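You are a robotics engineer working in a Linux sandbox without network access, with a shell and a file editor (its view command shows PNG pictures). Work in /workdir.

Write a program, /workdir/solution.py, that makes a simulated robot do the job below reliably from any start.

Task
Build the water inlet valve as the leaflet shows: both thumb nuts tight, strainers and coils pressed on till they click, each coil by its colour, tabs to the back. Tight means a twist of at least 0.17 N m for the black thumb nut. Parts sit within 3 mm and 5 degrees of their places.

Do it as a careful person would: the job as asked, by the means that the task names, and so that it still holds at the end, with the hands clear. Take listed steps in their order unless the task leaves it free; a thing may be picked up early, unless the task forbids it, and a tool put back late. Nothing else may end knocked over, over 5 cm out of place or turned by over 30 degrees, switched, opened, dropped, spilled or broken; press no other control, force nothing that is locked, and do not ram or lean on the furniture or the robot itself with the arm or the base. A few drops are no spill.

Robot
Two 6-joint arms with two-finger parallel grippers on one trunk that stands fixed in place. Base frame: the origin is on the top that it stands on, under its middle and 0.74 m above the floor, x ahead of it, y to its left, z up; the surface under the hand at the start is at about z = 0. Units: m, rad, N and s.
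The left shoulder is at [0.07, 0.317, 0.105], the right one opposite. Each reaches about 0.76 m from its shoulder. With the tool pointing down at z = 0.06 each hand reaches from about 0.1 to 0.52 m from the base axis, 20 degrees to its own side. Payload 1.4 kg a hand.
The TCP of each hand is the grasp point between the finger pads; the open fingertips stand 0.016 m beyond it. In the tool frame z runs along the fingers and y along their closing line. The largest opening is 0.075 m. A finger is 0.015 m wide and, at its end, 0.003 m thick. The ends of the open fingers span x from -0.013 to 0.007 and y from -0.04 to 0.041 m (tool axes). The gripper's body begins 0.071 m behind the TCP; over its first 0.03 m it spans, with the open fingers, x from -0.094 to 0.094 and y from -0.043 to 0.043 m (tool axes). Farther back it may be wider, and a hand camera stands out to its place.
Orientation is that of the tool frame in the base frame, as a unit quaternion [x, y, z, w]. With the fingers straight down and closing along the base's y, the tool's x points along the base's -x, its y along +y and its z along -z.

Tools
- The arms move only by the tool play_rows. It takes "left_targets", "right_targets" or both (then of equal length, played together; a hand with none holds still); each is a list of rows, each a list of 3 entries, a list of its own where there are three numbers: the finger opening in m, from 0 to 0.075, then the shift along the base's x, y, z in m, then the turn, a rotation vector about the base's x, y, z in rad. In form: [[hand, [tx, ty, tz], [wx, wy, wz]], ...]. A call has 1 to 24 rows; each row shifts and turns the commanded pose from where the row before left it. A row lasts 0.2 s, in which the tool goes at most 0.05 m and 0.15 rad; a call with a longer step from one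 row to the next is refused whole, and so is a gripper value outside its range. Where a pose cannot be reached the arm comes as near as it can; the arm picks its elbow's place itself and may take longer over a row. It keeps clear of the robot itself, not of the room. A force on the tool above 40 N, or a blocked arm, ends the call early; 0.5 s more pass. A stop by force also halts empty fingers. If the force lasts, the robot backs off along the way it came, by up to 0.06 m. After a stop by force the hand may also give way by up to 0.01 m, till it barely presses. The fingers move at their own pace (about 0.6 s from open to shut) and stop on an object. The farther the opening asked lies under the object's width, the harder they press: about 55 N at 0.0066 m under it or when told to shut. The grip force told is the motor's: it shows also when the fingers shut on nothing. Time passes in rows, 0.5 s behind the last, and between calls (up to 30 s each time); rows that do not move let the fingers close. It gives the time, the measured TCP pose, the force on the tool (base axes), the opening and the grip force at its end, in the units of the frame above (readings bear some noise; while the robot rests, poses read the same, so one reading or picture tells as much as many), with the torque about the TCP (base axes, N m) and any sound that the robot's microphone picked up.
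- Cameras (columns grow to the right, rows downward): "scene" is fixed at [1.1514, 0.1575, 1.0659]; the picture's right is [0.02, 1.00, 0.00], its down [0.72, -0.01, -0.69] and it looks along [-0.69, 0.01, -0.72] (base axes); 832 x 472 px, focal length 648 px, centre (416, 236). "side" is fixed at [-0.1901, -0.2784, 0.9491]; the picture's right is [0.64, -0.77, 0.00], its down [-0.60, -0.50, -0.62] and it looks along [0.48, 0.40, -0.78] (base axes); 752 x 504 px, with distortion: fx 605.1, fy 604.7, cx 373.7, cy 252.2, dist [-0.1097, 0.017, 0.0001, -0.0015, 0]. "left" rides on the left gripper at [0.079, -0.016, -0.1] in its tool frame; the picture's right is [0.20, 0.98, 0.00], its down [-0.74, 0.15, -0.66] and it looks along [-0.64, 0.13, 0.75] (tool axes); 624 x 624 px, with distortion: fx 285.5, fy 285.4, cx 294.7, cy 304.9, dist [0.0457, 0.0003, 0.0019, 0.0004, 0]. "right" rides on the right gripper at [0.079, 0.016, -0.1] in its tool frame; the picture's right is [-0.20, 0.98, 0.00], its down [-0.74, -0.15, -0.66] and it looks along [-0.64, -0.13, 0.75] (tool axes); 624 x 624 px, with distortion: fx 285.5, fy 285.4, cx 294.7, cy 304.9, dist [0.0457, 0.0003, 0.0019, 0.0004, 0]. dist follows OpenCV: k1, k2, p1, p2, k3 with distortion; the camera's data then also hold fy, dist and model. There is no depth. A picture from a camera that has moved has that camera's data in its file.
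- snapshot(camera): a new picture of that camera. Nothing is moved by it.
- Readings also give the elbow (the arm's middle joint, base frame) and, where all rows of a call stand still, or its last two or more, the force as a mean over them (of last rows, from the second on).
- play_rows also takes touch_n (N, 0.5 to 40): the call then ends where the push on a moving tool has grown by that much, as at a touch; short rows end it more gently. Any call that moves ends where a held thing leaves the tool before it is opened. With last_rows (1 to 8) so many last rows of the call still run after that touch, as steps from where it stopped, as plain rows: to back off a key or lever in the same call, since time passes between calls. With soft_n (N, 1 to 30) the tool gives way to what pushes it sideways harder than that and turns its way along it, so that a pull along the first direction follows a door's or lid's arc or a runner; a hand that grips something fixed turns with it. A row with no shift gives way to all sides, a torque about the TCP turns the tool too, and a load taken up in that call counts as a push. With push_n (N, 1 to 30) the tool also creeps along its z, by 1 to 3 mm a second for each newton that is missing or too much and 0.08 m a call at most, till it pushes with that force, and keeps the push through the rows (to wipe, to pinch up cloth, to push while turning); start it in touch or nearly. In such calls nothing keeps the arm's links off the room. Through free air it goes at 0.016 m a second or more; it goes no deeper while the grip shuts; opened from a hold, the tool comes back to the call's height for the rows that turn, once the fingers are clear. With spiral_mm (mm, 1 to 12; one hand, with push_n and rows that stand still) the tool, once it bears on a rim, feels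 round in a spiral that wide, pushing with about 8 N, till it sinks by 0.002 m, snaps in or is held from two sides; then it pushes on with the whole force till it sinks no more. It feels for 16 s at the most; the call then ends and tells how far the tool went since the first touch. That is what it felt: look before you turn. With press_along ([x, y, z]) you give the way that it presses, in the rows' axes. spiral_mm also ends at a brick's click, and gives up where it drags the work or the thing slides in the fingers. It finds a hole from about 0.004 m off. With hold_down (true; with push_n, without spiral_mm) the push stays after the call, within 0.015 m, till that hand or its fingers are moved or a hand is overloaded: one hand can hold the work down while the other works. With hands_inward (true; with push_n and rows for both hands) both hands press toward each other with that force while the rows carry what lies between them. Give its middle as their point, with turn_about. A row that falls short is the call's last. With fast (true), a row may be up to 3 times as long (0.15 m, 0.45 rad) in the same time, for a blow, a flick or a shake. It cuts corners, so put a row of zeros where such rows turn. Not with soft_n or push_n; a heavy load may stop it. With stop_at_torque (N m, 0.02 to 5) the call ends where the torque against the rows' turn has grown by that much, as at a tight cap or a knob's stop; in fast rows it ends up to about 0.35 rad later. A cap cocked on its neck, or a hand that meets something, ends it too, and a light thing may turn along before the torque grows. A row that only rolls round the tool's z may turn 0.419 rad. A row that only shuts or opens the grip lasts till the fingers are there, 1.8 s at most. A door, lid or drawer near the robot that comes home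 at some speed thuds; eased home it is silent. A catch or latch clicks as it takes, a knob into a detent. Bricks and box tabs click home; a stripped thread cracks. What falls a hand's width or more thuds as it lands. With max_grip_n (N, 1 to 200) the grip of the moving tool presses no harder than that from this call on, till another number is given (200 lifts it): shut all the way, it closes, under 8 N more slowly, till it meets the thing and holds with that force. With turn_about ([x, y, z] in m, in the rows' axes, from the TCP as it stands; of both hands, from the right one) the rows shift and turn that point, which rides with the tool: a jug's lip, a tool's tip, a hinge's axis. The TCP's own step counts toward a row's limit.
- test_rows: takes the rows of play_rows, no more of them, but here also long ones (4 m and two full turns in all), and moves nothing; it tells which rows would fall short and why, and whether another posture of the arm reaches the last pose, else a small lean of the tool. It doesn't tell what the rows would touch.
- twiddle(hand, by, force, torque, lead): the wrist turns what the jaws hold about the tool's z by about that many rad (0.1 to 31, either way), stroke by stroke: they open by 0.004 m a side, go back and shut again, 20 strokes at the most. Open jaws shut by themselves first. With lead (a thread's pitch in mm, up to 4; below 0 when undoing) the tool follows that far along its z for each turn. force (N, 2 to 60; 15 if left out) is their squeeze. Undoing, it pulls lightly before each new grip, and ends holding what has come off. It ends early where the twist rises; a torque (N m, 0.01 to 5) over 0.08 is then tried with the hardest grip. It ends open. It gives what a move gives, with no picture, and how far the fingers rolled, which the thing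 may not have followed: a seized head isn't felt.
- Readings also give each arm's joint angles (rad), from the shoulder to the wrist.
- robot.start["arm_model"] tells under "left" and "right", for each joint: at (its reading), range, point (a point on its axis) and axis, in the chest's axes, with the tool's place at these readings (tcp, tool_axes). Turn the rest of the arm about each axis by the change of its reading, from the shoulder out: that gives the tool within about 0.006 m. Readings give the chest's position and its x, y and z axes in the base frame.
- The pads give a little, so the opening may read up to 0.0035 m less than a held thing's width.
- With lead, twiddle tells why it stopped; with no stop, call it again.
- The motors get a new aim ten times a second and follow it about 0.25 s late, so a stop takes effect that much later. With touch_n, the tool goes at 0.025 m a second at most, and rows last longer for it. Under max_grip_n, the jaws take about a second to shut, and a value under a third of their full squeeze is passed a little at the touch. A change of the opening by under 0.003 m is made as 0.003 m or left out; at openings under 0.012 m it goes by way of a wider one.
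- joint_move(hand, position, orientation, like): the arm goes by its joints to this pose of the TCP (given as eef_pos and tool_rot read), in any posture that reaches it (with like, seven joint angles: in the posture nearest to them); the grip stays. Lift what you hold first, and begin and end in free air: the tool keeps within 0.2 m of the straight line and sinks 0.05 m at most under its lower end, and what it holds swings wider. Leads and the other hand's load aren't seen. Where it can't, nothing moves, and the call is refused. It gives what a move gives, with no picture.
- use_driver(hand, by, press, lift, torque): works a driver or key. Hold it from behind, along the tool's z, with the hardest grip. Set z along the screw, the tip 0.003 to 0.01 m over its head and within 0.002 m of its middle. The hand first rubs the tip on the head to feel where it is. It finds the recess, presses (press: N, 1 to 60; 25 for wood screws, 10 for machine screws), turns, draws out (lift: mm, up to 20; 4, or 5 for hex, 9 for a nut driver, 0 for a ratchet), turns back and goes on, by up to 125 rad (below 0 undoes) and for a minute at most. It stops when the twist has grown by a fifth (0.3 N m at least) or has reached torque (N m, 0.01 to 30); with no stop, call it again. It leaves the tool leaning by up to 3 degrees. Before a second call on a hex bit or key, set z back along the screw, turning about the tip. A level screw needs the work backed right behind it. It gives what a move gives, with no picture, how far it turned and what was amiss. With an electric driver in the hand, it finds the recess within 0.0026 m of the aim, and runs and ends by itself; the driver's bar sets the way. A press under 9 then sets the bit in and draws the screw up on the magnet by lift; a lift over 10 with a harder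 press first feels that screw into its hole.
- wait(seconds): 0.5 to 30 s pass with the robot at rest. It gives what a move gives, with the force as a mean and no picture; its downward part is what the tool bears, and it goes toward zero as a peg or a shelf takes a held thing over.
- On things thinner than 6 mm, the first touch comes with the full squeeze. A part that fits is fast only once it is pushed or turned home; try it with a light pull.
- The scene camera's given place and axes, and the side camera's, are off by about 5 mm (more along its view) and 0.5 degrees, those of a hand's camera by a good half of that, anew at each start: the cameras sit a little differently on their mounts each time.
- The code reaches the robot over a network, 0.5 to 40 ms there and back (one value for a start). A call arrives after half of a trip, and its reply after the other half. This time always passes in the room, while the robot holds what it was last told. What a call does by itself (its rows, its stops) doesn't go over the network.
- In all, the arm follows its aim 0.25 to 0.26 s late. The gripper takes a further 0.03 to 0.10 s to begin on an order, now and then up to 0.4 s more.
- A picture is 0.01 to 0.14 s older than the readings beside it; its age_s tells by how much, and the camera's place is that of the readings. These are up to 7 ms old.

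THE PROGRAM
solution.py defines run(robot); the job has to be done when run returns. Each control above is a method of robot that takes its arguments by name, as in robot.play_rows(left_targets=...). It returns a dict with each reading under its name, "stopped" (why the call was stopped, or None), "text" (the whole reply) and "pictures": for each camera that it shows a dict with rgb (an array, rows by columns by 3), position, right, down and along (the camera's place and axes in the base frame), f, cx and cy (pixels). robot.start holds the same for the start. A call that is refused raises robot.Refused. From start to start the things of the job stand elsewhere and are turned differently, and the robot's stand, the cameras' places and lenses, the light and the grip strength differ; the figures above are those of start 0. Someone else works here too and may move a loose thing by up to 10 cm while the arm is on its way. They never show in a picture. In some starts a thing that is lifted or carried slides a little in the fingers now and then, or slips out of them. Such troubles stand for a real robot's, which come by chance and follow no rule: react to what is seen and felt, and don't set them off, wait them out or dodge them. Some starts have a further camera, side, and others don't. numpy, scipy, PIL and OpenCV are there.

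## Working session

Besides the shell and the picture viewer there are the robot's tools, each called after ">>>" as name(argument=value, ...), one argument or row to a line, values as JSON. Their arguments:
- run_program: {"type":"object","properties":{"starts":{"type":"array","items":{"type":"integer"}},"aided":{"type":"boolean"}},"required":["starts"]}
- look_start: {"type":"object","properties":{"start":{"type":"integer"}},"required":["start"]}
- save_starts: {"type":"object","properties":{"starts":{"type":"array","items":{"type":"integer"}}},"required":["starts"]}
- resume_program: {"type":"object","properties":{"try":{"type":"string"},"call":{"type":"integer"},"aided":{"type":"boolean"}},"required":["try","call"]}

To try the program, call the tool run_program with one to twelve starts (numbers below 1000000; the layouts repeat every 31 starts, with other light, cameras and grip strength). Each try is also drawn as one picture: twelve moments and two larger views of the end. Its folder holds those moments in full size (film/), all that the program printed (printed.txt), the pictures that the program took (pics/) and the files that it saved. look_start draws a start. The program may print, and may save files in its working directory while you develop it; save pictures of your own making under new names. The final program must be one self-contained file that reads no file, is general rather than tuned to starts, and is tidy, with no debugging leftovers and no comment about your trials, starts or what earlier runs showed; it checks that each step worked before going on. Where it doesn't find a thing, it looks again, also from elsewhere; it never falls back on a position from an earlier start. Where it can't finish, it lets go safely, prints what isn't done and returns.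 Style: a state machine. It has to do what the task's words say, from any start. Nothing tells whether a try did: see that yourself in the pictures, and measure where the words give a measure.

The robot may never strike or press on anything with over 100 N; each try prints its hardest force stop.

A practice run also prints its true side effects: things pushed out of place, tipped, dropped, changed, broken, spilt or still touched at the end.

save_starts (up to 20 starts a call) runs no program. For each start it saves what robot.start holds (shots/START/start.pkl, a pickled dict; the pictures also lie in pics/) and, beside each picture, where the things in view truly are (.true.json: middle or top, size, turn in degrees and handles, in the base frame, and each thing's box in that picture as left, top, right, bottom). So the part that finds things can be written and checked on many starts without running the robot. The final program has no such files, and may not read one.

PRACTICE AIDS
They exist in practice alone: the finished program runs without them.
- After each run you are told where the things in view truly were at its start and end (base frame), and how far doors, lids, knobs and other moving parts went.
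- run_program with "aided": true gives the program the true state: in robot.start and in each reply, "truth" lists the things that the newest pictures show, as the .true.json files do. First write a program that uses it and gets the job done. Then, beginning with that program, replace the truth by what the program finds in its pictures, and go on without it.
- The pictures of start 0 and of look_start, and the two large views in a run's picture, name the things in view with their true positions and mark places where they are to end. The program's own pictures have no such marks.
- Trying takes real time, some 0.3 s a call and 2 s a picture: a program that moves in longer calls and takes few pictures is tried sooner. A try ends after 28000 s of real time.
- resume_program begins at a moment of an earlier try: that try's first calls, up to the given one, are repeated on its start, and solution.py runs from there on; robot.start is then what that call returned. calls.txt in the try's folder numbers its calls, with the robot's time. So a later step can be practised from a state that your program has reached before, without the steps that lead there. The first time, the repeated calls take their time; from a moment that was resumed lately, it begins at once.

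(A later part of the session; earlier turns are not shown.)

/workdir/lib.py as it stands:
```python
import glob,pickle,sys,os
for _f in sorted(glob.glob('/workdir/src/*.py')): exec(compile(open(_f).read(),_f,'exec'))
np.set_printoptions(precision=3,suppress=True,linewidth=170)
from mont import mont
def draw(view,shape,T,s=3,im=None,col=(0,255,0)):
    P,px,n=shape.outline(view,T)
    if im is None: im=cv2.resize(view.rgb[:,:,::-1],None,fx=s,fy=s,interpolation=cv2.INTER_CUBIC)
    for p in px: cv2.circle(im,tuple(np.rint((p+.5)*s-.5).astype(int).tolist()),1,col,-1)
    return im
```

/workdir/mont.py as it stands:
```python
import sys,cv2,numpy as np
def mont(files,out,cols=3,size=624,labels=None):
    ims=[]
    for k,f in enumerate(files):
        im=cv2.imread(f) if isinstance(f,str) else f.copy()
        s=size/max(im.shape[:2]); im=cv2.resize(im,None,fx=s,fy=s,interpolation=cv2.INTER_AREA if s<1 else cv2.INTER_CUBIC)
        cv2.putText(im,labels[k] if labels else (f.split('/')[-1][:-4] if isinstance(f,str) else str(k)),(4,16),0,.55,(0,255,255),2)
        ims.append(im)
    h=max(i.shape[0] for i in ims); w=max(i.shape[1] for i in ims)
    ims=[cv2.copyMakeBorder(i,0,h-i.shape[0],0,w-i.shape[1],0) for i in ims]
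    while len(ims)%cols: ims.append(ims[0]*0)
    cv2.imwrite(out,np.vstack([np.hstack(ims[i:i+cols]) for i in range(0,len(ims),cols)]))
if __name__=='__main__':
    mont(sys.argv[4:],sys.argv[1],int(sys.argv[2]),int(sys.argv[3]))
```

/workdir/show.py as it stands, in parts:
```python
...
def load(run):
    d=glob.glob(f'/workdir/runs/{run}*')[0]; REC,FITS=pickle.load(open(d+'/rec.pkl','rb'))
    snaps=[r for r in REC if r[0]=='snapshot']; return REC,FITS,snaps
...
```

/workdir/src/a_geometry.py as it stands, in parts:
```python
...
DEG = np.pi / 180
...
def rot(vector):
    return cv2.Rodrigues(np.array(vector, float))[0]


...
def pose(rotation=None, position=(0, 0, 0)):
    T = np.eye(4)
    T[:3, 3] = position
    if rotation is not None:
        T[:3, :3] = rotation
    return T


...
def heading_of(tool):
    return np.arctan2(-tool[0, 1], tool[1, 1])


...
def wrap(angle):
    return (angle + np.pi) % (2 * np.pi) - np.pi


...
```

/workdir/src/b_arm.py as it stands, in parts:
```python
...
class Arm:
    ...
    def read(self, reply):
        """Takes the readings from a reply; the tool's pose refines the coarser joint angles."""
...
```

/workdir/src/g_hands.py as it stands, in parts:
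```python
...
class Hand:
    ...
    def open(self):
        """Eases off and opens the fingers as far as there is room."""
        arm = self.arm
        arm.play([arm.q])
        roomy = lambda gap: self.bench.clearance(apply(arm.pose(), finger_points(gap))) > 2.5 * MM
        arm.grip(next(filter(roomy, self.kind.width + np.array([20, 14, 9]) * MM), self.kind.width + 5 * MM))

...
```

```bash
cd /workdir && python t41.py 021_start16 022_start16 021_start0 022_start0 021_start23 022_start23 2>&1 | cut -c1-120
```

```text
## 021_start16
===== diaphragm at -46 mm call 124 t 201.1 left part [267.87
===== diaphragm at -46 mm call 165 t 240.9 left part [247.63
 TAKEN gap 0.0102 held [-0.33  0.4  23.22] tilt 1.1
    n 6 est [0.3 0.1 2.5] true [0.3 2.2 3.8] tilt,ok [1.  0.2]
===== diaphragm at +0 mm call 255 t 336.6 left part [194.02 
 TAKEN gap 0.0102 held [-0.59  0.34 23.05] tilt 1.6
    n 6 est [0.6 0.1 2.6] true [0.1 2.5 4.3] tilt,ok [1. 0.]
===== diaphragm at +0 mm call 362 t 458.9 left part [255.02 
 TAKEN gap 0.0102 held [-1.01  0.39 23.06] tilt 1.2
    n 6 est [ 0.7 -0.1  2.9] true [-0.1  1.6  4.3] tilt,ok [1. 0.]
## 022_start16
===== diaphragm at -46 mm call 124 t 199.5 wall 181 left par
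 TAKEN gap 0.0115 held [ 0.95  0.11 21.04] tilt 1.2
FORCE 8 0.0115 [ 1.21  0.12 20.77] pic 32
    n 5 est [ 0.6 -0.1  2.6] true [0.3 0.7 1.7] tilt,ok [5.6 1. ]
FORCE 16 0.0106 [ 0.22 -0.06 21.91] pic 46
    n 5 est [ 0.2 -0.   2.3] true [0.2 1.6 2.9] tilt,ok [12.  1.]
FORCE 200 0.01 [-0.68  0.17 23.39] pic 58
    n 5 est [ 0.4 -0.2  2.6] true [0.1 2.5 4.7] tilt,ok [12.  1.]
## 021_start0
===== diaphragm at -46 mm call 132 t 206.5 left part [163.68
===== diaphragm at -46 mm call 154 t 234.5 left part [ 99.92
 TAKEN gap 0.0101 held [-0.18  0.77 22.03] tilt 1.7
    n 6 est [ 0.4 -0.2  2.6] true [-0.8  1.2  3.6] tilt,ok [1.5 0.2]
===== diaphragm at +0 mm call 235 t 320.7 left part [251.27 
 TAKEN gap 0.0101 held [ 2.19  0.72 21.8 ] tilt 1.1
    n 6 est [0.5 0.  2.9] true [-1.5  0.5  4.1] tilt,ok [0.7 0. ]
===== diaphragm at +0 mm call 315 t 407.6 left part [157.26 
 TAKEN gap 0.0101 held [ 0.2   0.7  22.67] tilt 1.7
    n 6 est [0.4 0.  3.1] true [-1.1  0.5  4.3] tilt,ok [1.7 0. ]
## 022_start0
===== diaphragm at -46 mm call 132 t 206.1 wall 193 left par
 TAKEN gap 0.0115 held [-0.1   0.62 20.63] tilt 1.8
FORCE 8 0.0115 [ 0.15  0.66 20.33] pic 35
    n 5 est [ 0.2 -0.3  2.4] true [-1.   0.3  1.9] tilt,ok [2. 1.]
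FORCE 16 0.0109 [ 0.52  0.49 19.87] pic 47
    n 5 est [ 0.3 -0.1  2.8] true [-0.4 -0.1  1.7] tilt,ok [2. 1.]
FORCE 200 0.0101 [ 0.31  0.69 20.24] pic 58
    n 5 est [ 0.3 -0.1  2.6] true [-1.  -0.1  1.9] tilt,ok [2. 1.]
## 021_start23
===== diaphragm at -46 mm call 131 t 215.3 right part [271.8
 TAKEN gap 0.0102 held [ 0.5  -0.15 22.16] tilt 0.6
    n 1 est [0.3 0.3 3.2] true [-0.7 -0.2  2.3] tilt,ok [1. 1.]
===== diaphragm at +0 mm call 174 t 268.6 left part [139.69 
 TAKEN gap 0.0102 held [-0.58  0.45 20.94] tilt 1.0
===== diaphragm at +0 mm call 203 t 312.6 right part [170.05
 TAKEN gap 0.0101 held [-0.21 -0.22 23.24] tilt 0.7
    n 6 est [ 0.4 -0.   2.1] true [-1.7  0.1  3.4] tilt,ok [1.  0.2]
===== diaphragm at +46 mm call 294 t 407.5 left part [271.9 
 TAKEN gap 0.0101 held [ 0.08  0.39 22.1 ] tilt 1.6
===== diaphragm at +46 mm call 320 t 447.6 right part [169.6
 TAKEN gap 0.0102 held [-1.58 -0.29 23.1 ] tilt 0.9
    n 4 est [ 0.3 -0.1  1.9] true [-2.1 -0.3  3.8] tilt,ok [1.  0.2]
===== guide tube at -46 mm call 399 t 534.8 left part [342.2
## 022_start23
===== diaphragm at -46 mm call 131 t 214.6 wall 201 right pa
 TAKEN gap 0.0113 held [ 1.16  0.07 20.84] tilt 0.6
FORCE 8 0.0113 [ 1.34  0.06 20.57] pic 34
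    n 5 est [ 0.2 -0.1  2.4] true [0.1 0.1 0.7] tilt,ok [2.4 1. ]
FORCE 16 0.0106 [ 1.04  0.01 20.71] pic 47
    n 5 est [ 0.4 -0.1  2.2] true [-0.1 -0.3  0.7] tilt,ok [3. 1.]
FORCE 200 0.0102 [ 0.71  0.05 21.11] pic 59
    n 5 est [0.3 0.  2.4] true [-0.7 -0.2  1.3] tilt,ok [3. 1.]
```

```bash
cd /workdir && grep -n "spiral" x*.py exp/* cheat.py 2>/dev/null | cut -c1-220; grep -il "spiral" runs/*/log.txt runs/*/printed.txt 2>/dev/null; for f in $(grep -il "spiral" runs/*/log.txt); do grep -i -A2 "spiral" $f | cut -c1-330 | head -24; done
```

```text
x1.py:52:                rep=R.play_rows(**{arm.side+'_targets':[[0,[0,0,0],[0,0,0]]]*2},push_n=8,spiral_mm=2.5); arm.read(rep); arm.aim=arm.q; log(' SPIRAL',(h.foot()-mouth)[:3,3]*1e3); b.picture(arm); rel(R,b,kind.name
runs/012_start23/log.txt
   [238 t=379.3] play_rows {'push_n': 8, 'spiral_mm': 2.5} None ['the right tool went since the first touch: [0.0, -0.0003, -0.0001]']
 SPIRAL [-0.5  -0.91 -0.69]
   truth valve [0.29, -0.073, 0.033] -26.0
   truth guide tube [-46.38  12.98  66.  ] yaw -120.0 tilt 0
--
   [770 t=1160.2] play_rows {'push_n': 8, 'spiral_mm': 2.5} None ['the right tool went since the first touch: [0.0002, 0.0001, -0.0001]']
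 SPIRAL [  1.91   0.08 -27.27]
 lowered short 0.5 [1.7  0.14] F [-1.7  1.4 14.3]
   [773 t=1163.1] play_rows {} None ['heard: snap']
```

```bash
cd /workdir && grep -E "=====|TAKEN|SETBACK|PARTS|TRAYS|CALIB|ENTER|LOWER|truth|SURVEYED" runs/021_start9/log.txt | cut -c1-700 | head -40; python - <<'E'
from show import load
REC,F,S=load('021_start9')
for a in REC[0][2]['truth']: print(a['name'],a['centre'],a['yaw'])
E
```

```text
SURVEYED 24 24
CALIBRATED right [ 0.   -0.47  1.    3.3  -0.11 -1.2 ] [0.   0.   0.09] [212.96 -52.21   0.  ]
CALIBRATED left [-0.   -0.3  -0.13 -1.5   0.47  2.22] [-25.32   1.18   0.9 ] [237.5  -56.77   0.  ]
TRAYS [([258.0, 218.0], 92), ([262.0, -342.0], 0)]
PARTS [('blue coil', [187.0, -279.0, 4.0], -89), ('red coil', [184.0, -377.0, 4.0], -125), ('thumb nut', [355.0, -371.0, 2.0], 0), ('thumb nut', [351.0, -289.0, 2.0], 0), ('strainer', [323.0, 231.0, 1.0], 0), ('diaphragm', [185.0, 140.0, 4.0], 0), ('diaphragm', [86.0, 183.0, 3.0], 0), ('diaphragm', [90.0, 365.0, 1.0], 0), ('strainer', [325.0, 158.0, 3.0], 0), ('guide tube', [254.0, 139.0, 4.0], 0), ('guide tube', [253.0, 212.0, 3.0], 0), ('guide tube', [251.0, 285.0, 3.0], 0), ('clamp plate', [283.0, -350.0, 13.0], 91), ('white coil', [210.0, -451.0, 5.0], 126)]
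===== diaphragm at -46 mm call 148 t 240.8 right part [184.8  140.36   3.8 ] heading 150 lean 0 cost 0.18 place None
 TAKEN gap 0.0102 held [-0.01 -0.54 21.53] tilt 0.7
 ENTER False [0.63 0.2  2.68] F [-0.7  0.2  0.1]
 ENTER False [0.96 0.18 2.71] F [ 0.1  0.6 -0.3]
 ENTER True [-0.95 -0.01 -4.27] F [-1.3 -2.   1.2]
 LOWER short -3.8 F [1.2 0.2 0.9]
   truth diaphragm [-45.57  15.42  40.  ] yaw -329 tilt 0
===== diaphragm at +0 mm call 207 t 301.9 left part [ 86.33 183.47   2.97] heading 330 lean 0 cost 0.06 place (array([370., -20.]), 90)
 TAKEN gap 0.0102 held [ 0.1   0.35 21.59] tilt 1.2
 LOWER short 1.8 F [-2.3  0.7  0.3]
===== diaphragm at +0 mm call 235 t 344.8 right part [369.32 -21.81   0.31] heading 315 lean 0 cost 0.00 place None
 TAKEN gap 0.0102 held [-0.79 -0.64 23.36] tilt 1.3
 ENTER True [-1.85  0.61 -3.18] F [-2.  -3.3  3.7]
 LOWER short 3.7 F [1.8 0.3 3.9]
SETBACK in insert: the diaphragm at +0 mm stops short [call 268 pic 52]
SURVEYED 55 3
PARTS [('blue coil', [187.0, -278.0, 3.0], -89), ('red coil', [188.0, -376.0, 2.0], -133), ('clamp plate', [286.0, -349.0, 12.0], 91)]
SETBACK in choose: no diaphragm can be brought to its seat [call 437 pic 55]
SURVEYED 76 21
PARTS [('strainer', [324.0, 159.0, 1.0], 0), ('strainer', [323.0, 230.0, 2.0], 0), ('thumb nut', [348.0, -372.0, 2.0], 0), ('red coil', [185.0, -377.0, 4.0], -125), ('thumb nut', [349.0, -292.0, 2.0], 0), ('clamp plate', [283.0, -350.0, 13.0], 91), ('blue coil', [190.0, -277.0, 5.0], -89), ('white coil', [211.0, -453.0, 4.0], 126), ('guide tube', [255.0, 144.0, 3.0], 0), ('guide tube', [254.0, 212.0, 2.0], 0), ('guide tube', [253.0, 284.0, 2.0], 0)]
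SETBACK in choose: no diaphragm is to be seen [call 525 pic 76]
SURVEYED 97 21
PARTS [('thumb nut', [348.0, -292.0, 2.0], 0), ('red coil', [185.0, -377.0, 3.0], -124), ('strainer', [323.0, 232.0, 1.0], 0), ('blue coil', [189.0, -278.0, 3.0], -88), ('thumb nut', [350.0, -368.0, 2.0], 0), ('strainer', [324.0, 161.0, 2.0], 0), ('clamp plate', [284.0, -350.0, 12.0], 91), ('guide tube', [254.0, 213.0, 3.0], 0), ('white coil', [208.0, -454.0, 5.0], 125), ('guide tube', [253.0, 283.0, 2.0], 0), ('guide tube', [254.0, 143.0, 3.0], 0)]
SETBACK in choose: no diaphragm is to be seen [call 616 pic 97]
valve body [0.232, -0.053, 0.033] 178.0
diaphragm [0.121, 0.362, 0.007] 71.0
guide tube [0.276, 0.28, 0.027] -90.0
diaphragm [0.109, 0.186, 0.007] -159.0
guide tube [0.276, 0.21, 0.027] -90.0
diaphragm [0.206, 0.14, 0.011] -90.0
guide tube [0.276, 0.14, 0.027] -90.0
clamp plate [0.304, -0.35, 0.018] -90.0
black thumb nut [0.371, -0.29, 0.011] -90.0
strainer [0.346, 0.225, 0.013] -90.0
black thumb nut [0.371, -0.37, 0.011] -90.0
strainer [0.346, 0.155, 0.013] -90.0
red coil [0.208, -0.378, 0.019] -126.0
white coil [0.226, -0.453, 0.019] 125.0
blue coil [0.21, -0.278, 0.019] -90.0
coil tray [0.284, -0.35, 0.008] -90.0
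```

```bash
cd /workdir && ls runs/021_start9 runs/021_start9/film | head -40; cat mkresume.py
```

```text
runs/021_start9:
calls.txt
film
film.png
log.txt
pics
printed.txt
rec.pkl
solution.py

runs/021_start9/film:
00_0s.png
01_30s.png
02_60s.png
03_91s.png
04_120s.png
05_154s.png
06_210s.png
07_279s.png
08_351s.png
09_447s.png
10_562s.png
11_691s.png
"""mkresume.py RUN CALL script.py : solution.py = src + dev + embedded state at that call + script"""
import sys,glob,pickle,base64,zlib,os,cv2,numpy as np,traceback
d=glob.glob(f'/workdir/runs/{sys.argv[1]}*')[0]; N=int(sys.argv[2]); cache=f'{d}/state_{N}.pkl'
class Halt(BaseException): pass
if not os.path.exists(cache):
    REC=pickle.load(open(d+'/rec.pkl','rb'))[0]
    class Fake:
        Refused=type('Refused',(Exception,),{})
        def __init__(s): s.start=REC[0][2]; s.n=0
        def __getattr__(s,name):
            def call(**k):
                s.n+=1
                if s.n>N: raise Halt()
                nm,_,r=REC[s.n]; assert nm==name,(s.n,nm,name); r=dict(r)
                if nm=='snapshot': r['pictures']={a:{**b,'rgb':cv2.imdecode(b['rgb'],1)} for a,b in r['pictures'].items()}
                return r
            return call
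    os.chdir('/tmp'); G={'__name__':'__main__'}; exec(compile(open(d+'/solution.py').read(),'sol','exec'),G)
    try: G['run'](Fake())
    except Halt as e:
        L=[v for f,_ in traceback.walk_tb(e.__traceback__) for v in f.f_locals.values()]
    b=next(v for v in L if isinstance(v,G['Bench'])); h=next((v for v in L[::-1] if isinstance(v,G['Hand'])),None); seat=next((v for v in L[::-1] if isinstance(v,G['Seat'])),None)
    st=dict(start={k:v for k,v in REC[0][2].items() if k not in('pictures','truth')},
      arms=[{k:v for k,v in a.__dict__.items() if k not in('robot','chain','reply')} for a in b.arms],builder=b.builder.side,active=b.active and b.active.side,valve=b.valve,
      done=[s.done for s in b.seats],parts=[(p.kind.name,p.pose) for p in b.parts],seat=seat and b.seats.index(seat),
      hand=h and dict(side=h.arm.side,kind=h.kind.name,heading=h.grasp.heading,lean=h.grasp.lean,held=h.held,grip_gap=h.grip_gap))
    st['start']['pictures']={k:{**v,'rgb':np.zeros_like(v['rgb'])} for k,v in REC[0][2]['pictures'].items()}
    pickle.dump(st,open(cache,'wb'))
blob=base64.b64encode(zlib.compress(open(cache,'rb').read())).decode()
head=f'''
import base64,zlib
STATE=pickle.loads(zlib.decompress(base64.b64decode({blob!r})))
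def restore(R):
    now=R.start; R.start=STATE['start']; b=Bench(R); K={{k.name:k for k in KINDS}}; A={{a.side:a for a in b.arms}}
    for a,s in zip(b.arms,STATE['arms']): a.__dict__.update(s)
    b.builder=A[STATE['builder']]; b.helper=b.arms[b.arms[0] is b.builder]; b.active=A.get(STATE['active']); b.valve=STATE['valve']
    for s,d in zip(b.seats,STATE['done']): s.done=d
    b.parts=[Part(K[n],T) for n,T in STATE['parts']]; h=STATE['hand']; hand=None
    if h: hand=Hand(b,Grasp(A[h['side']],K[h['kind']],h['heading'],h['lean'])); hand.held=h['held']; hand.grip_gap=h['grip_gap']
    return b,hand,b.seats[STATE['seat']] if STATE['seat'] is not None else None
'''
os.chdir('/workdir')
open('solution.py','w').write(''.join(open(f).read() for f in sorted(glob.glob('src/*.py')))+open('dev.py').read()+head+open(sys.argv[3]).read())
```

```bash
cd /workdir && python - <<'E'
from show import load
import collections,re
REC,F,S=load('021_start9')
last=None;c=0
for i in range(268,438):
    n,k,r=REC[i]
    if n=='test_rows':
        side=list(k)[0]; t=re.sub(r'\d+\.\d+|\d+','#',r['text'])[:200].replace('\n',' | '); key=(side,len(k[side])>0,k[side][0][0],t)
    else: key=(n,)
    if key!=last:
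        if last: print(i,c,last)
        c=0
    c+=1; last=key
print(c,last)
print(REC[430][2]['text'][:800])
E
```

```text
271 3 ('play_rows',)
272 1 ('joint_move',)
273 1 ('play_rows',)
274 1 ('joint_move',)
276 2 ('play_rows',)
277 1 ('left_targets', True, 0.075, 'every row is in reach')
278 1 ('joint_move',)
280 2 ('play_rows',)
281 1 ('snapshot',)
282 1 ('joint_move',)
283 1 ('play_rows',)
285 2 ('right_targets', True, 0.075, 'every row is in reach')
286 1 ('joint_move',)
287 1 ('play_rows',)
288 1 ('snapshot',)
289 1 ('joint_move',)
290 1 ('play_rows',)
291 1 ('snapshot',)
292 1 ('right_targets', True, np.float64(0.0125), 'every row is in reach')
293 1 ('joint_move',)
294 1 ('play_rows',)
295 1 ('left_targets', True, np.float64(0.0325), "left hand would fall short: row #, #, #, #, #, #, # (row #: the arm would meet the robot's body; short by # m and # rad; no clear posture reaches the last pose from here)")
296 1 ('left_targets', True, np.float64(0.0325), "left hand would fall short: row #, #, #, #, #, # (row #: the arm would meet the robot's body; short by # m and # rad; no clear posture reaches the last pose from here)")
297 1 ('left_targets', True, np.float64(0.0325), "left hand would fall short: row #, #, #, #, #, #, # (row #: the arm would meet the robot's body; short by # m and # rad; no clear posture reaches the last pose from here)")
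299 2 ('left_targets', True, np.float64(0.0325), "left hand would fall short: row #, #, #, #, #, # (row #: the arm would meet the robot's body; short by # m and # rad; no clear posture reaches the last pose from here)")
300 1 ('left_targets', True, np.float64(0.0325), "left hand would fall short: row #, #, #, #, #, # (row #: the arm would meet the robot's body; short by # m and # rad; no clear posture reaches the last pose from here; it does with the tool turned by ")
301 1 ('left_targets', True, np.float64(0.0325), "left hand would fall short: row #, #, #, #, #, #, # (row #: the arm would meet the robot's body; short by # m and # rad; no clear posture reaches the last pose from here; it does with the tool turned ")
302 1 ('left_targets', True, np.float64(0.0325), "left hand would fall short: row #, #, #, #, #, #, # (row #: the arm would meet the robot's body; short by # m and # rad; no clear posture reaches the last pose from here)")
303 1 ('left_targets', True, np.float64(0.0325), "left hand would fall short: row #, #, #, #, #, #, # (row #: the arm would meet the robot's body; short by # m and # rad; no clear posture reaches the last pose from here; it does with the tool turned ")
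313 10 ('left_targets', True, np.float64(0.0325), "left hand would fall short: row #, #, #, #, #, #, # (row #: the arm would meet the robot's body; short by # m and # rad; no clear posture reaches the last pose from here)")
314 1 ('left_targets', True, np.float64(0.0325), "left hand would fall short: row #, #, #, #, #, # (row #: the arm would meet the robot's body; short by # m and # rad; no clear posture reaches the last pose from here)")
315 1 ('left_targets', True, np.float64(0.0325), "left hand would fall short: row #, #, #, #, #, #, # (row #: the arm would meet the robot's body; short by # m and # rad; no clear posture reaches the last pose from here)")
316 1 ('left_targets', True, np.float64(0.0325), "left hand would fall short: row #, #, #, #, #, # (row #: the arm would meet the robot's body; short by # m and # rad; no clear posture reaches the last pose from here; it does with the tool turned by ")
317 1 ('left_targets', True, np.float64(0.0325), "left hand would fall short: row #, #, #, #, #, # (row #: the arm would meet the robot's body; short by # m and # rad; no clear posture reaches the last pose from here)")
318 1 ('left_targets', True, np.float64(0.0325), "left hand would fall short: row #, #, #, #, #, #, # (row #: the arm would meet the robot's body; short by # m and # rad; no clear posture reaches the last pose from here)")
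320 2 ('left_targets', True, np.float64(0.0325), "left hand would fall short: row #, #, #, #, #, # (row #: the arm would meet the robot's body; short by # m and # rad; no clear posture reaches the last pose from here)")
323 3 ('left_targets', True, np.float64(0.0325), "left hand would fall short: row #, #, #, #, #, #, # (row #: the arm would meet the robot's body; short by # m and # rad; no clear posture reaches the last pose from here)")
324 1 ('left_targets', True, np.float64(0.0325), "left hand would fall short: row #, #, #, #, #, #, # (row #: the arm would meet the robot's body; short by # m and # rad; no clear posture reaches the last pose from here; it does with the tool turned ")
336 12 ('left_targets', True, np.float64(0.0325), "left hand would fall short: row #, #, #, #, #, #, # (row #: the arm would meet the robot's body; short by # m and # rad; no clear posture reaches the last pose from here)")
337 1 ('left_targets', True, np.float64(0.0325), 'left hand would fall short: row #, #, #, #, #, #, #, # (row #: joint # at its end (# is at the shoulder); short by # m and # rad; no clear posture reaches the last pose from here)')
341 4 ('left_targets', True, np.float64(0.0325), "left hand would fall short: row #, #, #, #, #, #, # (row #: the arm would meet the robot's body; short by # m and # rad; no clear posture reaches the last pose from here)")
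342 1 ('left_targets', True, np.float64(0.075), "left hand would fall short: row #, #, #, #, #, #, # (row #: the arm would meet the robot's body; short by # m and # rad; no clear posture reaches the last pose from here)")
343 1 ('left_targets', True, np.float64(0.0325), "left hand would fall short: row #, #, #, #, #, #, # (row #: the arm would meet the robot's body; short by # m and # rad; no clear posture reaches the last pose from here)")
344 1 ('left_targets', True, np.float64(0.075), "left hand would fall short: row #, #, #, #, #, #, # (row #: the arm would meet the robot's body; short by # m and # rad; no clear posture reaches the last pose from here; it does with the tool turned ")
345 1 ('left_targets', True, np.float64(0.0325), "left hand would fall short: row #, #, #, #, #, # (row #: the arm would meet the robot's body; short by # m and # rad; no clear posture reaches the last pose from here)")
346 1 ('left_targets', True, np.float64(0.0325), "left hand would fall short: row #, #, #, #, #, # (row #: the arm would meet the robot's body; short by # m and # rad; no clear posture reaches the last pose from here; it does with the tool turned by ")
347 1 ('left_targets', True, np.float64(0.0325), "left hand would fall short: row #, #, #, #, #, #, # (row #: the arm would meet the robot's body; short by # m and # rad; no clear posture reaches the last pose from here)")
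348 1 ('left_targets', True, np.float64(0.075), "left hand would fall short: row #, #, #, #, #, # (row #: the arm would meet the robot's body; short by # m and # rad; no clear posture reaches the last pose from here)")
349 1 ('left_targets', True, np.float64(0.0325), "left hand would fall short: row #, #, #, #, #, # (row #: the arm would meet the robot's body; short by # m and # rad; no clear posture reaches the last pose from here)")
350 1 ('left_targets', True, np.float64(0.0325), "left hand would fall short: row #, #, #, #, #, # (row #: the arm would meet the robot's body; short by # m and # rad; no clear posture reaches the last pose from here; it does with the tool turned by ")
351 1 ('left_targets', True, np.float64(0.0325), "left hand would fall short: row #, #, #, #, #, # (row #: the arm would meet the robot's body; short by # m and # rad; no clear posture reaches the last pose from here)")
352 1 ('left_targets', True, np.float64(0.075), "left hand would fall short: row #, #, #, #, #, # (row #: the arm would meet the robot's body; short by # m and # rad; no clear posture reaches the last pose from here; it does with the tool turned by ")
353 1 ('left_targets', True, np.float64(0.075), "left hand would fall short: row #, #, #, #, #, # (row #: the arm would meet the robot's body; short by # m and # rad; no clear posture reaches the last pose from here)")
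354 1 ('left_targets', True, np.float64(0.075), "left hand would fall short: row #, #, #, #, #, # (row #: the arm would meet the robot's body; short by # m and # rad; no clear posture reaches the last pose from here; it does with the tool turned by ")
356 2 ('left_targets', True, np.float64(0.0325), "left hand would fall short: row #, #, #, #, #, #, # (row #: the arm would meet the robot's body; short by # m and # rad; no clear posture reaches the last pose from here)")
357 1 ('left_targets', True, np.float64(0.0325), "left hand would fall short: row #, #, #, #, #, # (row #: the arm would meet the robot's body; short by # m and # rad; no clear posture reaches the last pose from here; it does with the tool turned by ")
358 1 ('left_targets', True, np.float64(0.075), "left hand would fall short: row #, #, #, #, #, # (row #: the arm would meet the robot's body; short by # m and # rad; no clear posture reaches the last pose from here; it does with the tool turned by ")
359 1 ('left_targets', True, np.float64(0.0325), "left hand would fall short: row #, #, #, #, #, # (row #: the arm would meet the robot's body; short by # m and # rad; no clear posture reaches the last pose from here; it does with the tool turned by ")
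360 1 ('left_targets', True, np.float64(0.075), "left hand would fall short: row #, #, #, #, #, #, # (row #: the arm would meet the robot's body; short by # m and # rad; no clear posture reaches the last pose from here)")
361 1 ('left_targets', True, np.float64(0.0325), "left hand would fall short: row #, #, #, #, #, #, # (row #: the arm would meet the robot's body; short by # m and # rad; no clear posture reaches the last pose from here)")
362 1 ('left_targets', True, np.float64(0.075), "left hand would fall short: row #, #, #, #, #, # (row #: the arm would meet the robot's body; short by # m and # rad; no clear posture reaches the last pose from here; it does with the tool turned by ")
363 1 ('left_targets', True, np.float64(0.0325), "left hand would fall short: row #, #, #, #, #, #, # (row #: the arm would meet the robot's body; short by # m and # rad; no clear posture reaches the last pose from here)")
364 1 ('left_targets', True, np.float64(0.075), "left hand would fall short: row #, #, #, #, #, #, # (row #: the arm would meet the robot's body; short by # m and # rad; no clear posture reaches the last pose from here)")
365 1 ('left_targets', True, np.float64(0.0325), "left hand would fall short: row #, #, #, #, #, #, # (row #: the arm would meet the robot's body; short by # m and # rad; no clear posture reaches the last pose from here)")
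366 1 ('left_targets', True, np.float64(0.0325), "left hand would fall short: row #, #, #, #, #, # (row #: the arm would meet the robot's body; short by # m and # rad; no clear posture reaches the last pose from here)")
367 1 ('left_targets', True, np.float64(0.075), "left hand would fall short: row #, #, #, #, #, # (row #: the arm would meet the robot's body; short by # m and # rad; no clear posture reaches the last pose from here; it does with the tool turned by ")
368 1 ('left_targets', True, np.float64(0.075), "left hand would fall short: row #, #, #, #, #, #, # (row #: the arm would meet the robot's body; short by # m and # rad; no clear posture reaches the last pose from here)")
369 1 ('left_targets', True, np.float64(0.0325), "left hand would fall short: row #, #, #, #, #, #, # (row #: the arm would meet the robot's body; short by # m and # rad; no clear posture reaches the last pose from here)")
370 1 ('left_targets', True, np.float64(0.075), "left hand would fall short: row #, #, #, #, #, #, # (row #: the arm would meet the robot's body; short by # m and # rad; no clear posture reaches the last pose from here; it does with the tool turned ")
371 1 ('left_targets', True, np.float64(0.0325), "left hand would fall short: row #, #, #, #, #, #, # (row #: the arm would meet the robot's body; short by # m and # rad; no clear posture reaches the last pose from here)")
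372 1 ('left_targets', True, np.float64(0.075), "left hand would fall short: row #, #, #, #, #, #, # (row #: the arm would meet the robot's body; short by # m and # rad; no clear posture reaches the last pose from here)")
373 1 ('left_targets', True, np.float64(0.0325), "left hand would fall short: row #, #, #, #, #, #, # (row #: the arm would meet the robot's body; short by # m and # rad; no clear posture reaches the last pose from here)")
374 1 ('left_targets', True, np.float64(0.075), "left hand would fall short: row #, #, #, #, #, #, # (row #: the arm would meet the robot's body; short by # m and # rad; no clear posture reaches the last pose from here)")
375 1 ('left_targets', True, np.float64(0.0325), "left hand would fall short: row #, #, #, #, #, #, #, # (row #: the arm would meet the robot's body; short by # m and # rad; no clear posture reaches the last pose from here)")
376 1 ('left_targets', True, np.float64(0.075), "left hand would fall short: row #, #, #, #, #, #, # (row #: the arm would meet the robot's body; short by # m and # rad; no clear posture reaches the last pose from here)")
379 3 ('left_targets', True, np.float64(0.0325), "left hand would fall short: row #, #, #, #, #, #, # (row #: the arm would meet the robot's body; short by # m and # rad; no clear posture reaches the last pose from here)")
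380 1 ('left_targets', True, np.float64(0.075), "left hand would fall short: row #, #, #, #, #, # (row #: the arm would meet the robot's body; short by # m and # rad; no clear posture reaches the last pose from here; it does with the tool turned by ")
381 1 ('left_targets', True, np.float64(0.075), "left hand would fall short: row #, #, #, #, #, #, # (row #: the arm would meet the robot's body; short by # m and # rad; no clear posture reaches the last pose from here)")
382 1 ('left_targets', True, np.float64(0.075), "left hand would fall short: row #, #, #, #, #, # (row #: the arm would meet the robot's body; short by # m and # rad; no clear posture reaches the last pose from here; it does with the tool turned by ")
383 1 ('left_targets', True, np.float64(0.075), "left hand would fall short: row #, #, #, #, #, # (row #: the arm would meet the robot's body; short by # m and # rad; no clear posture reaches the last pose from here)")
384 1 ('left_targets', True, np.float64(0.075), "left hand would fall short: row #, #, #, #, #, #, # (row #: the arm would meet the robot's body; short by # m and # rad; no clear posture reaches the last pose from here)")
385 1 ('left_targets', True, np.float64(0.075), "left hand would fall short: row #, #, #, #, #, # (row #: the arm would meet the robot's body; short by # m and # rad; no clear posture reaches the last pose from here)")
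386 1 ('left_targets', True, np.float64(0.0325), "left hand would fall short: row #, #, #, #, #, #, # (row #: the arm would meet the robot's body; short by # m and # rad; no clear posture reaches the last pose from here)")
387 1 ('left_targets', True, np.float64(0.075), "left hand would fall short: row #, #, #, #, #, # (row #: the arm would meet the robot's body; short by # m and # rad; no clear posture reaches the last pose from here; it does with the tool turned by ")
388 1 ('left_targets', True, np.float64(0.075), "left hand would fall short: row #, #, #, #, #, # (row #: the arm would meet the robot's body; short by # m and # rad; no clear posture reaches the last pose from here)")
390 2 ('left_targets', True, np.float64(0.075), "left hand would fall short: row #, #, #, #, #, # (row #: the arm would meet the robot's body; short by # m and # rad; no clear posture reaches the last pose from here; it does with the tool turned by ")
392 2 ('left_targets', True, np.float64(0.075), "left hand would fall short: row #, #, #, #, #, # (row #: the arm would meet the robot's body; short by # m and # rad; no clear posture reaches the last pose from here)")
393 1 ('left_targets', True, np.float64(0.0325), "left hand would fall short: row #, #, #, #, #, #, # (row #: the arm would meet the robot's body; short by # m and # rad; no clear posture reaches the last pose from here)")
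394 1 ('left_targets', True, np.float64(0.075), "left hand would fall short: row #, #, #, #, #, # (row #: the arm would meet the robot's body; short by # m and # rad; no clear posture reaches the last pose from here; it does with the tool turned by ")
395 1 ('left_targets', True, np.float64(0.075), "left hand would fall short: row #, #, #, #, #, #, # (row #: the arm would meet the robot's body; short by # m and # rad; no clear posture reaches the last pose from here; it does with the tool turned ")
396 1 ('left_targets', True, np.float64(0.075), "left hand would fall short: row #, #, #, #, #, #, # (row #: the arm would meet the robot's body; short by # m and # rad; no clear posture reaches the last pose from here)")
397 1 ('left_targets', True, np.float64(0.0325), "left hand would fall short: row #, #, #, #, #, #, #, # (row #: the arm would meet the robot's body; short by # m and # rad; no clear posture reaches the last pose from here)")
398 1 ('left_targets', True, np.float64(0.075), "left hand would fall short: row #, #, #, #, #, #, # (row #: the arm would meet the robot's body; short by # m and # rad; no clear posture reaches the last pose from here)")
399 1 ('left_targets', True, np.float64(0.075), "left hand would fall short: row #, #, #, #, #, #, # (row #: the arm would meet the robot's body; short by # m and # rad; no clear posture reaches the last pose from here; it does with the tool turned ")
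400 1 ('left_targets', True, np.float64(0.075), "left hand would fall short: row #, #, #, #, #, #, # (row #: the arm would meet the robot's body; short by # m and # rad; no clear posture reaches the last pose from here)")
401 1 ('left_targets', True, np.float64(0.075), "left hand would fall short: row #, #, #, #, #, #, # (row #: the arm would meet the robot's body; short by # m and # rad; no clear posture reaches the last pose from here; it does with the tool turned ")
404 3 ('left_targets', True, np.float64(0.075), "left hand would fall short: row #, #, #, #, #, #, # (row #: the arm would meet the robot's body; short by # m and # rad; no clear posture reaches the last pose from here)")
407 3 ('left_targets', True, np.float64(0.075), "left hand would fall short: row #, #, #, #, #, #, # (row #: the arm would meet the robot's body; short by # m and # rad; no clear posture reaches the last pose from here; it does with the tool turned ")
408 1 ('left_targets', True, np.float64(0.075), "left hand would fall short: row #, #, #, #, #, #, # (row #: the arm would meet the robot's body; short by # m and # rad; no clear posture reaches the last pose from here)")
409 1 ('left_targets', True, np.float64(0.075), "left hand would fall short: row #, #, #, #, #, #, # (row #: the arm would meet the robot's body; short by # m and # rad; no clear posture reaches the last pose from here; it does with the tool turned ")
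410 1 ('left_targets', True, np.float64(0.075), "left hand would fall short: row #, #, #, #, #, #, #, # (row #: the arm would meet the robot's body; short by # m and # rad; no clear posture reaches the last pose from here)")
411 1 ('left_targets', True, np.float64(0.075), "left hand would fall short: row #, #, #, #, #, #, # (row #: the arm would meet the robot's body; short by # m and # rad; no clear posture reaches the last pose from here)")
412 1 ('left_targets', True, np.float64(0.0325), "left hand would fall short: row #, #, #, #, #, # (row #: the arm would meet the robot's body; short by # m and # rad; no clear posture reaches the last pose from here; it does with the tool turned by ")
413 1 ('left_targets', True, np.float64(0.075), "left hand would fall short: row #, #, #, #, #, # (row #: the arm would meet the robot's body; short by # m and # rad; no clear posture reaches the last pose from here; it does with the tool turned by ")
414 1 ('left_targets', True, np.float64(0.075), "left hand would fall short: row #, #, #, #, # (row #: the arm would meet the robot's body; short by # m and # rad; no clear posture reaches the last pose from here; it does with the tool turned by [-#")
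415 1 ('left_targets', True, np.float64(0.075), "left hand would fall short: row #, #, #, #, #, # (row #: the arm would meet the robot's body; short by # m and # rad; no clear posture reaches the last pose from here; it does with the tool turned by ")
416 1 ('left_targets', True, np.float64(0.075), "left hand would fall short: row #, #, #, #, #, #, # (row #: the arm would meet the robot's body; short by # m and # rad; no clear posture reaches the last pose from here)")
417 1 ('left_targets', True, np.float64(0.075), "left hand would fall short: row #, #, #, #, #, # (row #: the arm would meet the robot's body; short by # m and # rad; no clear posture reaches the last pose from here; it does with the tool turned by ")
420 3 ('left_targets', True, np.float64(0.075), "left hand would fall short: row #, #, #, #, #, #, # (row #: the arm would meet the robot's body; short by # m and # rad; no clear posture reaches the last pose from here)")
421 1 ('left_targets', True, np.float64(0.075), "left hand would fall short: row #, #, #, #, #, #, # (row #: the arm would meet the robot's body; short by # m and # rad; no clear posture reaches the last pose from here; it does with the tool turned ")
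425 4 ('left_targets', True, np.float64(0.075), "left hand would fall short: row #, #, #, #, #, #, # (row #: the arm would meet the robot's body; short by # m and # rad; no clear posture reaches the last pose from here)")
426 1 ('left_targets', True, np.float64(0.0325), "left hand would fall short: row #, #, #, #, #, #, # (row #: the arm would meet the robot's body; short by # m and # rad; no clear posture reaches the last pose from here)")
429 3 ('left_targets', True, np.float64(0.075), "left hand would fall short: row #, #, #, #, #, #, # (row #: the arm would meet the robot's body; short by # m and # rad; no clear posture reaches the last pose from here)")
430 1 ('left_targets', True, np.float64(0.075), "left hand would fall short: row #, #, #, #, #, #, # (row #: the arm would meet the robot's body; short by # m and # rad; no clear posture reaches the last pose from here; it does with the tool turned ")
432 2 ('left_targets', True, np.float64(0.075), "left hand would fall short: row #, #, #, #, #, #, # (row #: the arm would meet the robot's body; short by # m and # rad; no clear posture reaches the last pose from here)")
433 1 ('left_targets', True, np.float64(0.075), "left hand would fall short: row #, #, #, #, #, #, #, #, # (row #: the arm would meet the robot's body; short by # m and # rad; no clear posture reaches the last pose from here)")
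434 1 ('left_targets', True, np.float64(0.075), "left hand would fall short: row #, #, #, #, #, #, # (row #: the arm would meet the robot's body; short by # m and # rad; no clear posture reaches the last pose from here)")
435 1 ('left_targets', True, np.float64(0.0325), "left hand would fall short: row #, #, #, #, #, # (row #: the arm would meet the robot's body; short by # m and # rad; no clear posture reaches the last pose from here; it does with the tool turned by ")
436 1 ('left_targets', True, np.float64(0.0325), "left hand would fall short: row #, #, #, #, #, #, # (row #: the arm would meet the robot's body; short by # m and # rad; no clear posture reaches the last pose from here)")
437 1 ('left_targets', True, np.float64(0.075), "left hand would fall short: row #, #, #, #, # (row #: the arm would meet the robot's body; short by # m and # rad; no clear posture reaches the last pose from here; it does with the tool turned by [-#")
1 ('left_targets', True, np.float64(0.075), "left hand would fall short: row #, #, #, #, #, #, # (row #: the arm would meet the robot's body; short by # m and # rad; no clear posture reaches the last pose from here)")
left hand would fall short: row 12, 13, 14, 15, 16, 17, 18 (row 12: the arm would meet the robot's body; short by 0.037 m and 0.052 rad; no clear posture reaches the last pose from here)
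```

```bash
cd /workdir && cat > t45.py <<'E'
exec(open('/workdir/lib.py').read())
from show import load
import re
REC,F,S=load('021_start9'); r=REC[294][2]
T0=pose(Rotation.from_quat(r['left_tool_rot']).as_matrix(),r['left_eef_pos']); out=[]
for i in range(295,438):
    n,k,r=REC[i]; T=T0.copy(); P=[]
    for o,t,w in k['left_targets']: T=pose(rot(w)@T[:3,:3],T[:3,3]+t); P.append(T)
    G=P[-5]; d=G[:2,3]-[.06,.3]; h=wrap(heading_of(G)-np.arctan2(d[1],d[0])); lean=np.arcsin(-G[2,0])
    rows=[int(x) for x in re.search(r'row ([\d, ]+) \(',r['text']).group(1).split(',')]; s=float(re.search(r'short by ([\d.]+)',r['text']).group(1))
    if o>.07: out.append((round(lean,1),round(h/DEG),round(np.linalg.norm(d)*1e3),[x-len(P)+4 for x in rows],s))
for o in sorted(out):
    if o[3][0]>-2: print(o)
E
python t45.py; cat x4.py | head -30
```

```text
def experiment(R):
    b=Bench(R); a=b.arms[0]; out={}; az=-0.3
    def test(T,r,gap):
        pre=shifted(T,[(.22-r)*np.cos(az),(.22-r)*np.sin(az),0])
        qs=[a.joints_for(X) for X in(pre,T)]
        if any(q is None for q in qs): return 'none',0
        P=[a.chain.pose(q) for q in [a.aim]+qs]; rows=[[gap,d[:3].tolist(),d[3:].tolist()] for d in (difference(y,x) for x,y in zip(P,P[1:]))]
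        return R.test_rows(left_targets=rows)['text'],a.chain.margin(qs[1])
    for r in (.115,.13,.145,.16,.175):
        for h in range(-120,121,30):
            for z in (.05,.08,.11,.14):
                out[r,h,z]=test(pose(pointing_down(az+h*DEG),a.base+[r*np.cos(az),r*np.sin(az),z]),r,.04)
    o2={}; az=.8
    for r in (.075,.085):
        for aside in (0,.02):
          for h in (-90,-75,-60,-45):
            for lean in (-.25,-.5,-.65,-.8):
                g=Grasp(a,DIAPHRAGM,az+h*DEG,lean); T=standing(a.base+[r*np.cos(az),r*np.sin(az),0])@g.tool()@pose(None,[0,aside,0])
                o2[r,aside,h,lean]=test(T,r,.0325+2*aside)
    pickle.dump((out,o2),open('map.pkl','wb'))Traceback (most recent call last):
  File "/workdir/t45.py", line 5, in <module>
    T0=pose(Rotation.from_quat(r['left_tool_rot']).as_matrix(),r['left_eef_pos']); out=[]
                               ~^^^^^^^^^^^^^^^^^
KeyError: 'left_tool_rot'
```

```bash
cd /workdir && sed -i "s/r=REC\[294\]\[2\]/r=REC[291][2] if 'left_tool_rot' in REC[291][2] else REC[290][2]/" t45.py && python - <<'E'
from show import load
REC,F,S=load('021_start9')
for i in range(288,295): print(i,REC[i][0],[k for k in REC[i][2] if 'eef' in k],[k for k in REC[i][1]])
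E
sed -i "s/r=REC\[291\].*/r=next(x[2] for x in REC[294::-1] if 'left_tool_rot' in x[2])/" t45.py; python t45.py
```

```text
288 joint_move ['left_eef_pos', 'right_eef_pos'] ['hand', 'position', 'orientation', 'like']
289 play_rows ['left_eef_pos', 'right_eef_pos'] ['right_targets']
290 snapshot [] ['camera']
291 test_rows [] ['right_targets']
292 joint_move ['left_eef_pos', 'right_eef_pos'] ['hand', 'position', 'orientation', 'like']
293 play_rows ['left_eef_pos', 'right_eef_pos'] ['right_targets']
294 test_rows [] ['left_targets']
(np.float64(-0.5), -43, 99, [0, 1, 2, 3, 4], 0.021)
(np.float64(-0.5), -30, 95, [0, 1, 2, 3, 4], 0.032)
(np.float64(-0.5), -17, 90, [-1, 0, 1, 2, 3, 4], 0.019)
(np.float64(-0.3), -69, 103, [-1, 0, 1, 2, 3, 4], 0.021)
(np.float64(-0.3), -57, 101, [-1, 0, 1, 2, 3, 4], 0.009)
(np.float64(-0.3), -44, 97, [-1, 0, 1, 2, 3, 4], 0.009)
(np.float64(-0.3), -31, 92, [-1, 0, 1, 2, 3, 4], 0.02)
(np.float64(-0.3), -18, 87, [-1, 0, 1, 2, 3, 4], 0.031)
(np.float64(-0.3), 50, 98, [-1, 0, 1, 2, 3, 4], 0.015)
(np.float64(-0.3), 63, 101, [-1, 0, 1, 2, 3, 4], 0.019)
(np.float64(-0.3), 75, 103, [-1, 0, 1, 2, 3, 4], 0.029)
(np.float64(-0.3), 87, 103, [-1, 0, 1, 2, 3, 4], 0.033)
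(np.float64(-0.2), -93, 105, [-1, 0, 1, 2, 3, 4], 0.027)
(np.float64(-0.2), -81, 104, [-1, 0, 1, 2, 3, 4], 0.026)
(np.float64(-0.0), -94, 104, [-1, 0, 1, 2, 3, 4], 0.032)
(np.float64(-0.0), -82, 104, [-1, 0, 1, 2, 3, 4], 0.031)
(np.float64(-0.0), -70, 102, [-1, 0, 1, 2, 3, 4], 0.033)
(np.float64(-0.0), -58, 99, [-1, 0, 1, 2, 3, 4], 0.026)
(np.float64(-0.0), -45, 95, [-1, 0, 1, 2, 3, 4], 0.016)
(np.float64(-0.0), 51, 96, [-1, 0, 1, 2, 3, 4], 0.021)
(np.float64(-0.0), 63, 99, [-1, 0, 1, 2, 3, 4], 0.032)
(np.float64(0.2), -45, 93, [-1, 0, 1, 2, 3, 4], 0.031)
(np.float64(0.2), 51, 94, [-1, 0, 1, 2, 3, 4], 0.033)
```

```bash
cd /workdir && sed -i "s/    if o\[3\]\[0\]>-2: print(o)/    if o[0]<-.4: print(float(o[0]),*o[1:])/" t45.py && python t45.py; python - <<'E'
import pickle,glob,re
out,o2=pickle.load(open(glob.glob('/workdir/runs/020_start9/map.pkl')[0],'rb'))
for r in (.075,.085):
  for aside in (0,.02):
    for h in (-90,-75,-60,-45):
        print(r,aside,h,[('ok' if 'every' in o2[r,aside,h,l][0] else (re.findall(r'short by ([\d.]+)',o2[r,aside,h,l][0]) or ['-'])[0],round(float(o2[r,aside,h,l][1]),2)) for l in (-.25,-.5,-.65,-.8)])
E
```

```text
-0.5 -117 101 [-2, -1, 0, 1, 2, 3, 4] 0.035
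-0.5 -105 104 [-2, -1, 0, 1, 2, 3, 4] 0.011
-0.5 -43 99 [0, 1, 2, 3, 4] 0.021
-0.5 -30 95 [0, 1, 2, 3, 4] 0.032
-0.5 -17 90 [-1, 0, 1, 2, 3, 4] 0.019
-0.5 99 103 [-2, -1, 0, 1, 2, 3, 4] 0.01
-0.5 111 101 [-2, -1, 0, 1, 2, 3, 4] 0.028
-0.5 124 98 [-2, -1, 0, 1, 2, 3, 4] 0.054
-0.5 138 95 [-4, -3, -2, -1, 0, 1, 2, 3, 4] 0.003
0.075 0 -90 [('0.048', 0.38), ('0.04', 0.41), ('0.031', 0.41), ('0.023', 0.39)]
0.075 0 -75 [('0.041', 0.41), ('0.021', 0.41), ('0.021', 0.39), ('0.022', 0.36)]
0.075 0 -60 [('0.023', 0.42), ('0.029', 0.4), ('0.024', 0.37), ('0.015', 0.33)]
0.075 0 -45 [('0.048', 0.43), ('0.033', 0.39), ('0.02', 0.35), ('0.006', 0.3)]
0.075 0.02 -90 [('0.027', 0.41), ('0.02', 0.44), ('0.011', 0.43), ('0.003', 0.4)]
0.075 0.02 -75 [('0.023', 0.45), ('0.006', 0.43), ('ok', 0.4), ('ok', 0.37)]
0.075 0.02 -60 [('0.012', 0.46), ('0.008', 0.42), ('0.006', 0.38), ('ok', 0.33)]
0.075 0.02 -45 [('0.023', 0.45), ('0.017', 0.4), ('0.008', 0.36), ('ok', 0.31)]
0.085 0 -90 [('0.038', 0.39), ('0.03', 0.43), ('0.02', 0.42), ('0.013', 0.4)]
0.085 0 -75 [('0.03', 0.43), ('0.01', 0.42), ('0.011', 0.39), ('0.012', 0.36)]
0.085 0 -60 [('0.013', 0.44), ('0.018', 0.41), ('0.014', 0.37), ('0.004', 0.32)]
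0.085 0 -45 [('0.038', 0.45), ('0.022', 0.39), ('0.01', 0.35), ('ok', 0.29)]
0.085 0.02 -90 [('0.018', 0.43), ('0.01', 0.46), ('ok', 0.44), ('ok', 0.41)]
0.085 0.02 -75 [('0.013', 0.47), ('ok', 0.44), ('ok', 0.41), ('ok', 0.37)]
0.085 0.02 -60 [('ok', 0.47), ('ok', 0.42), ('ok', 0.38), ('ok', 0.33)]
0.085 0.02 -45 [('0.013', 0.47), ('0.007', 0.4), ('ok', 0.35), ('ok', 0.29)]
```

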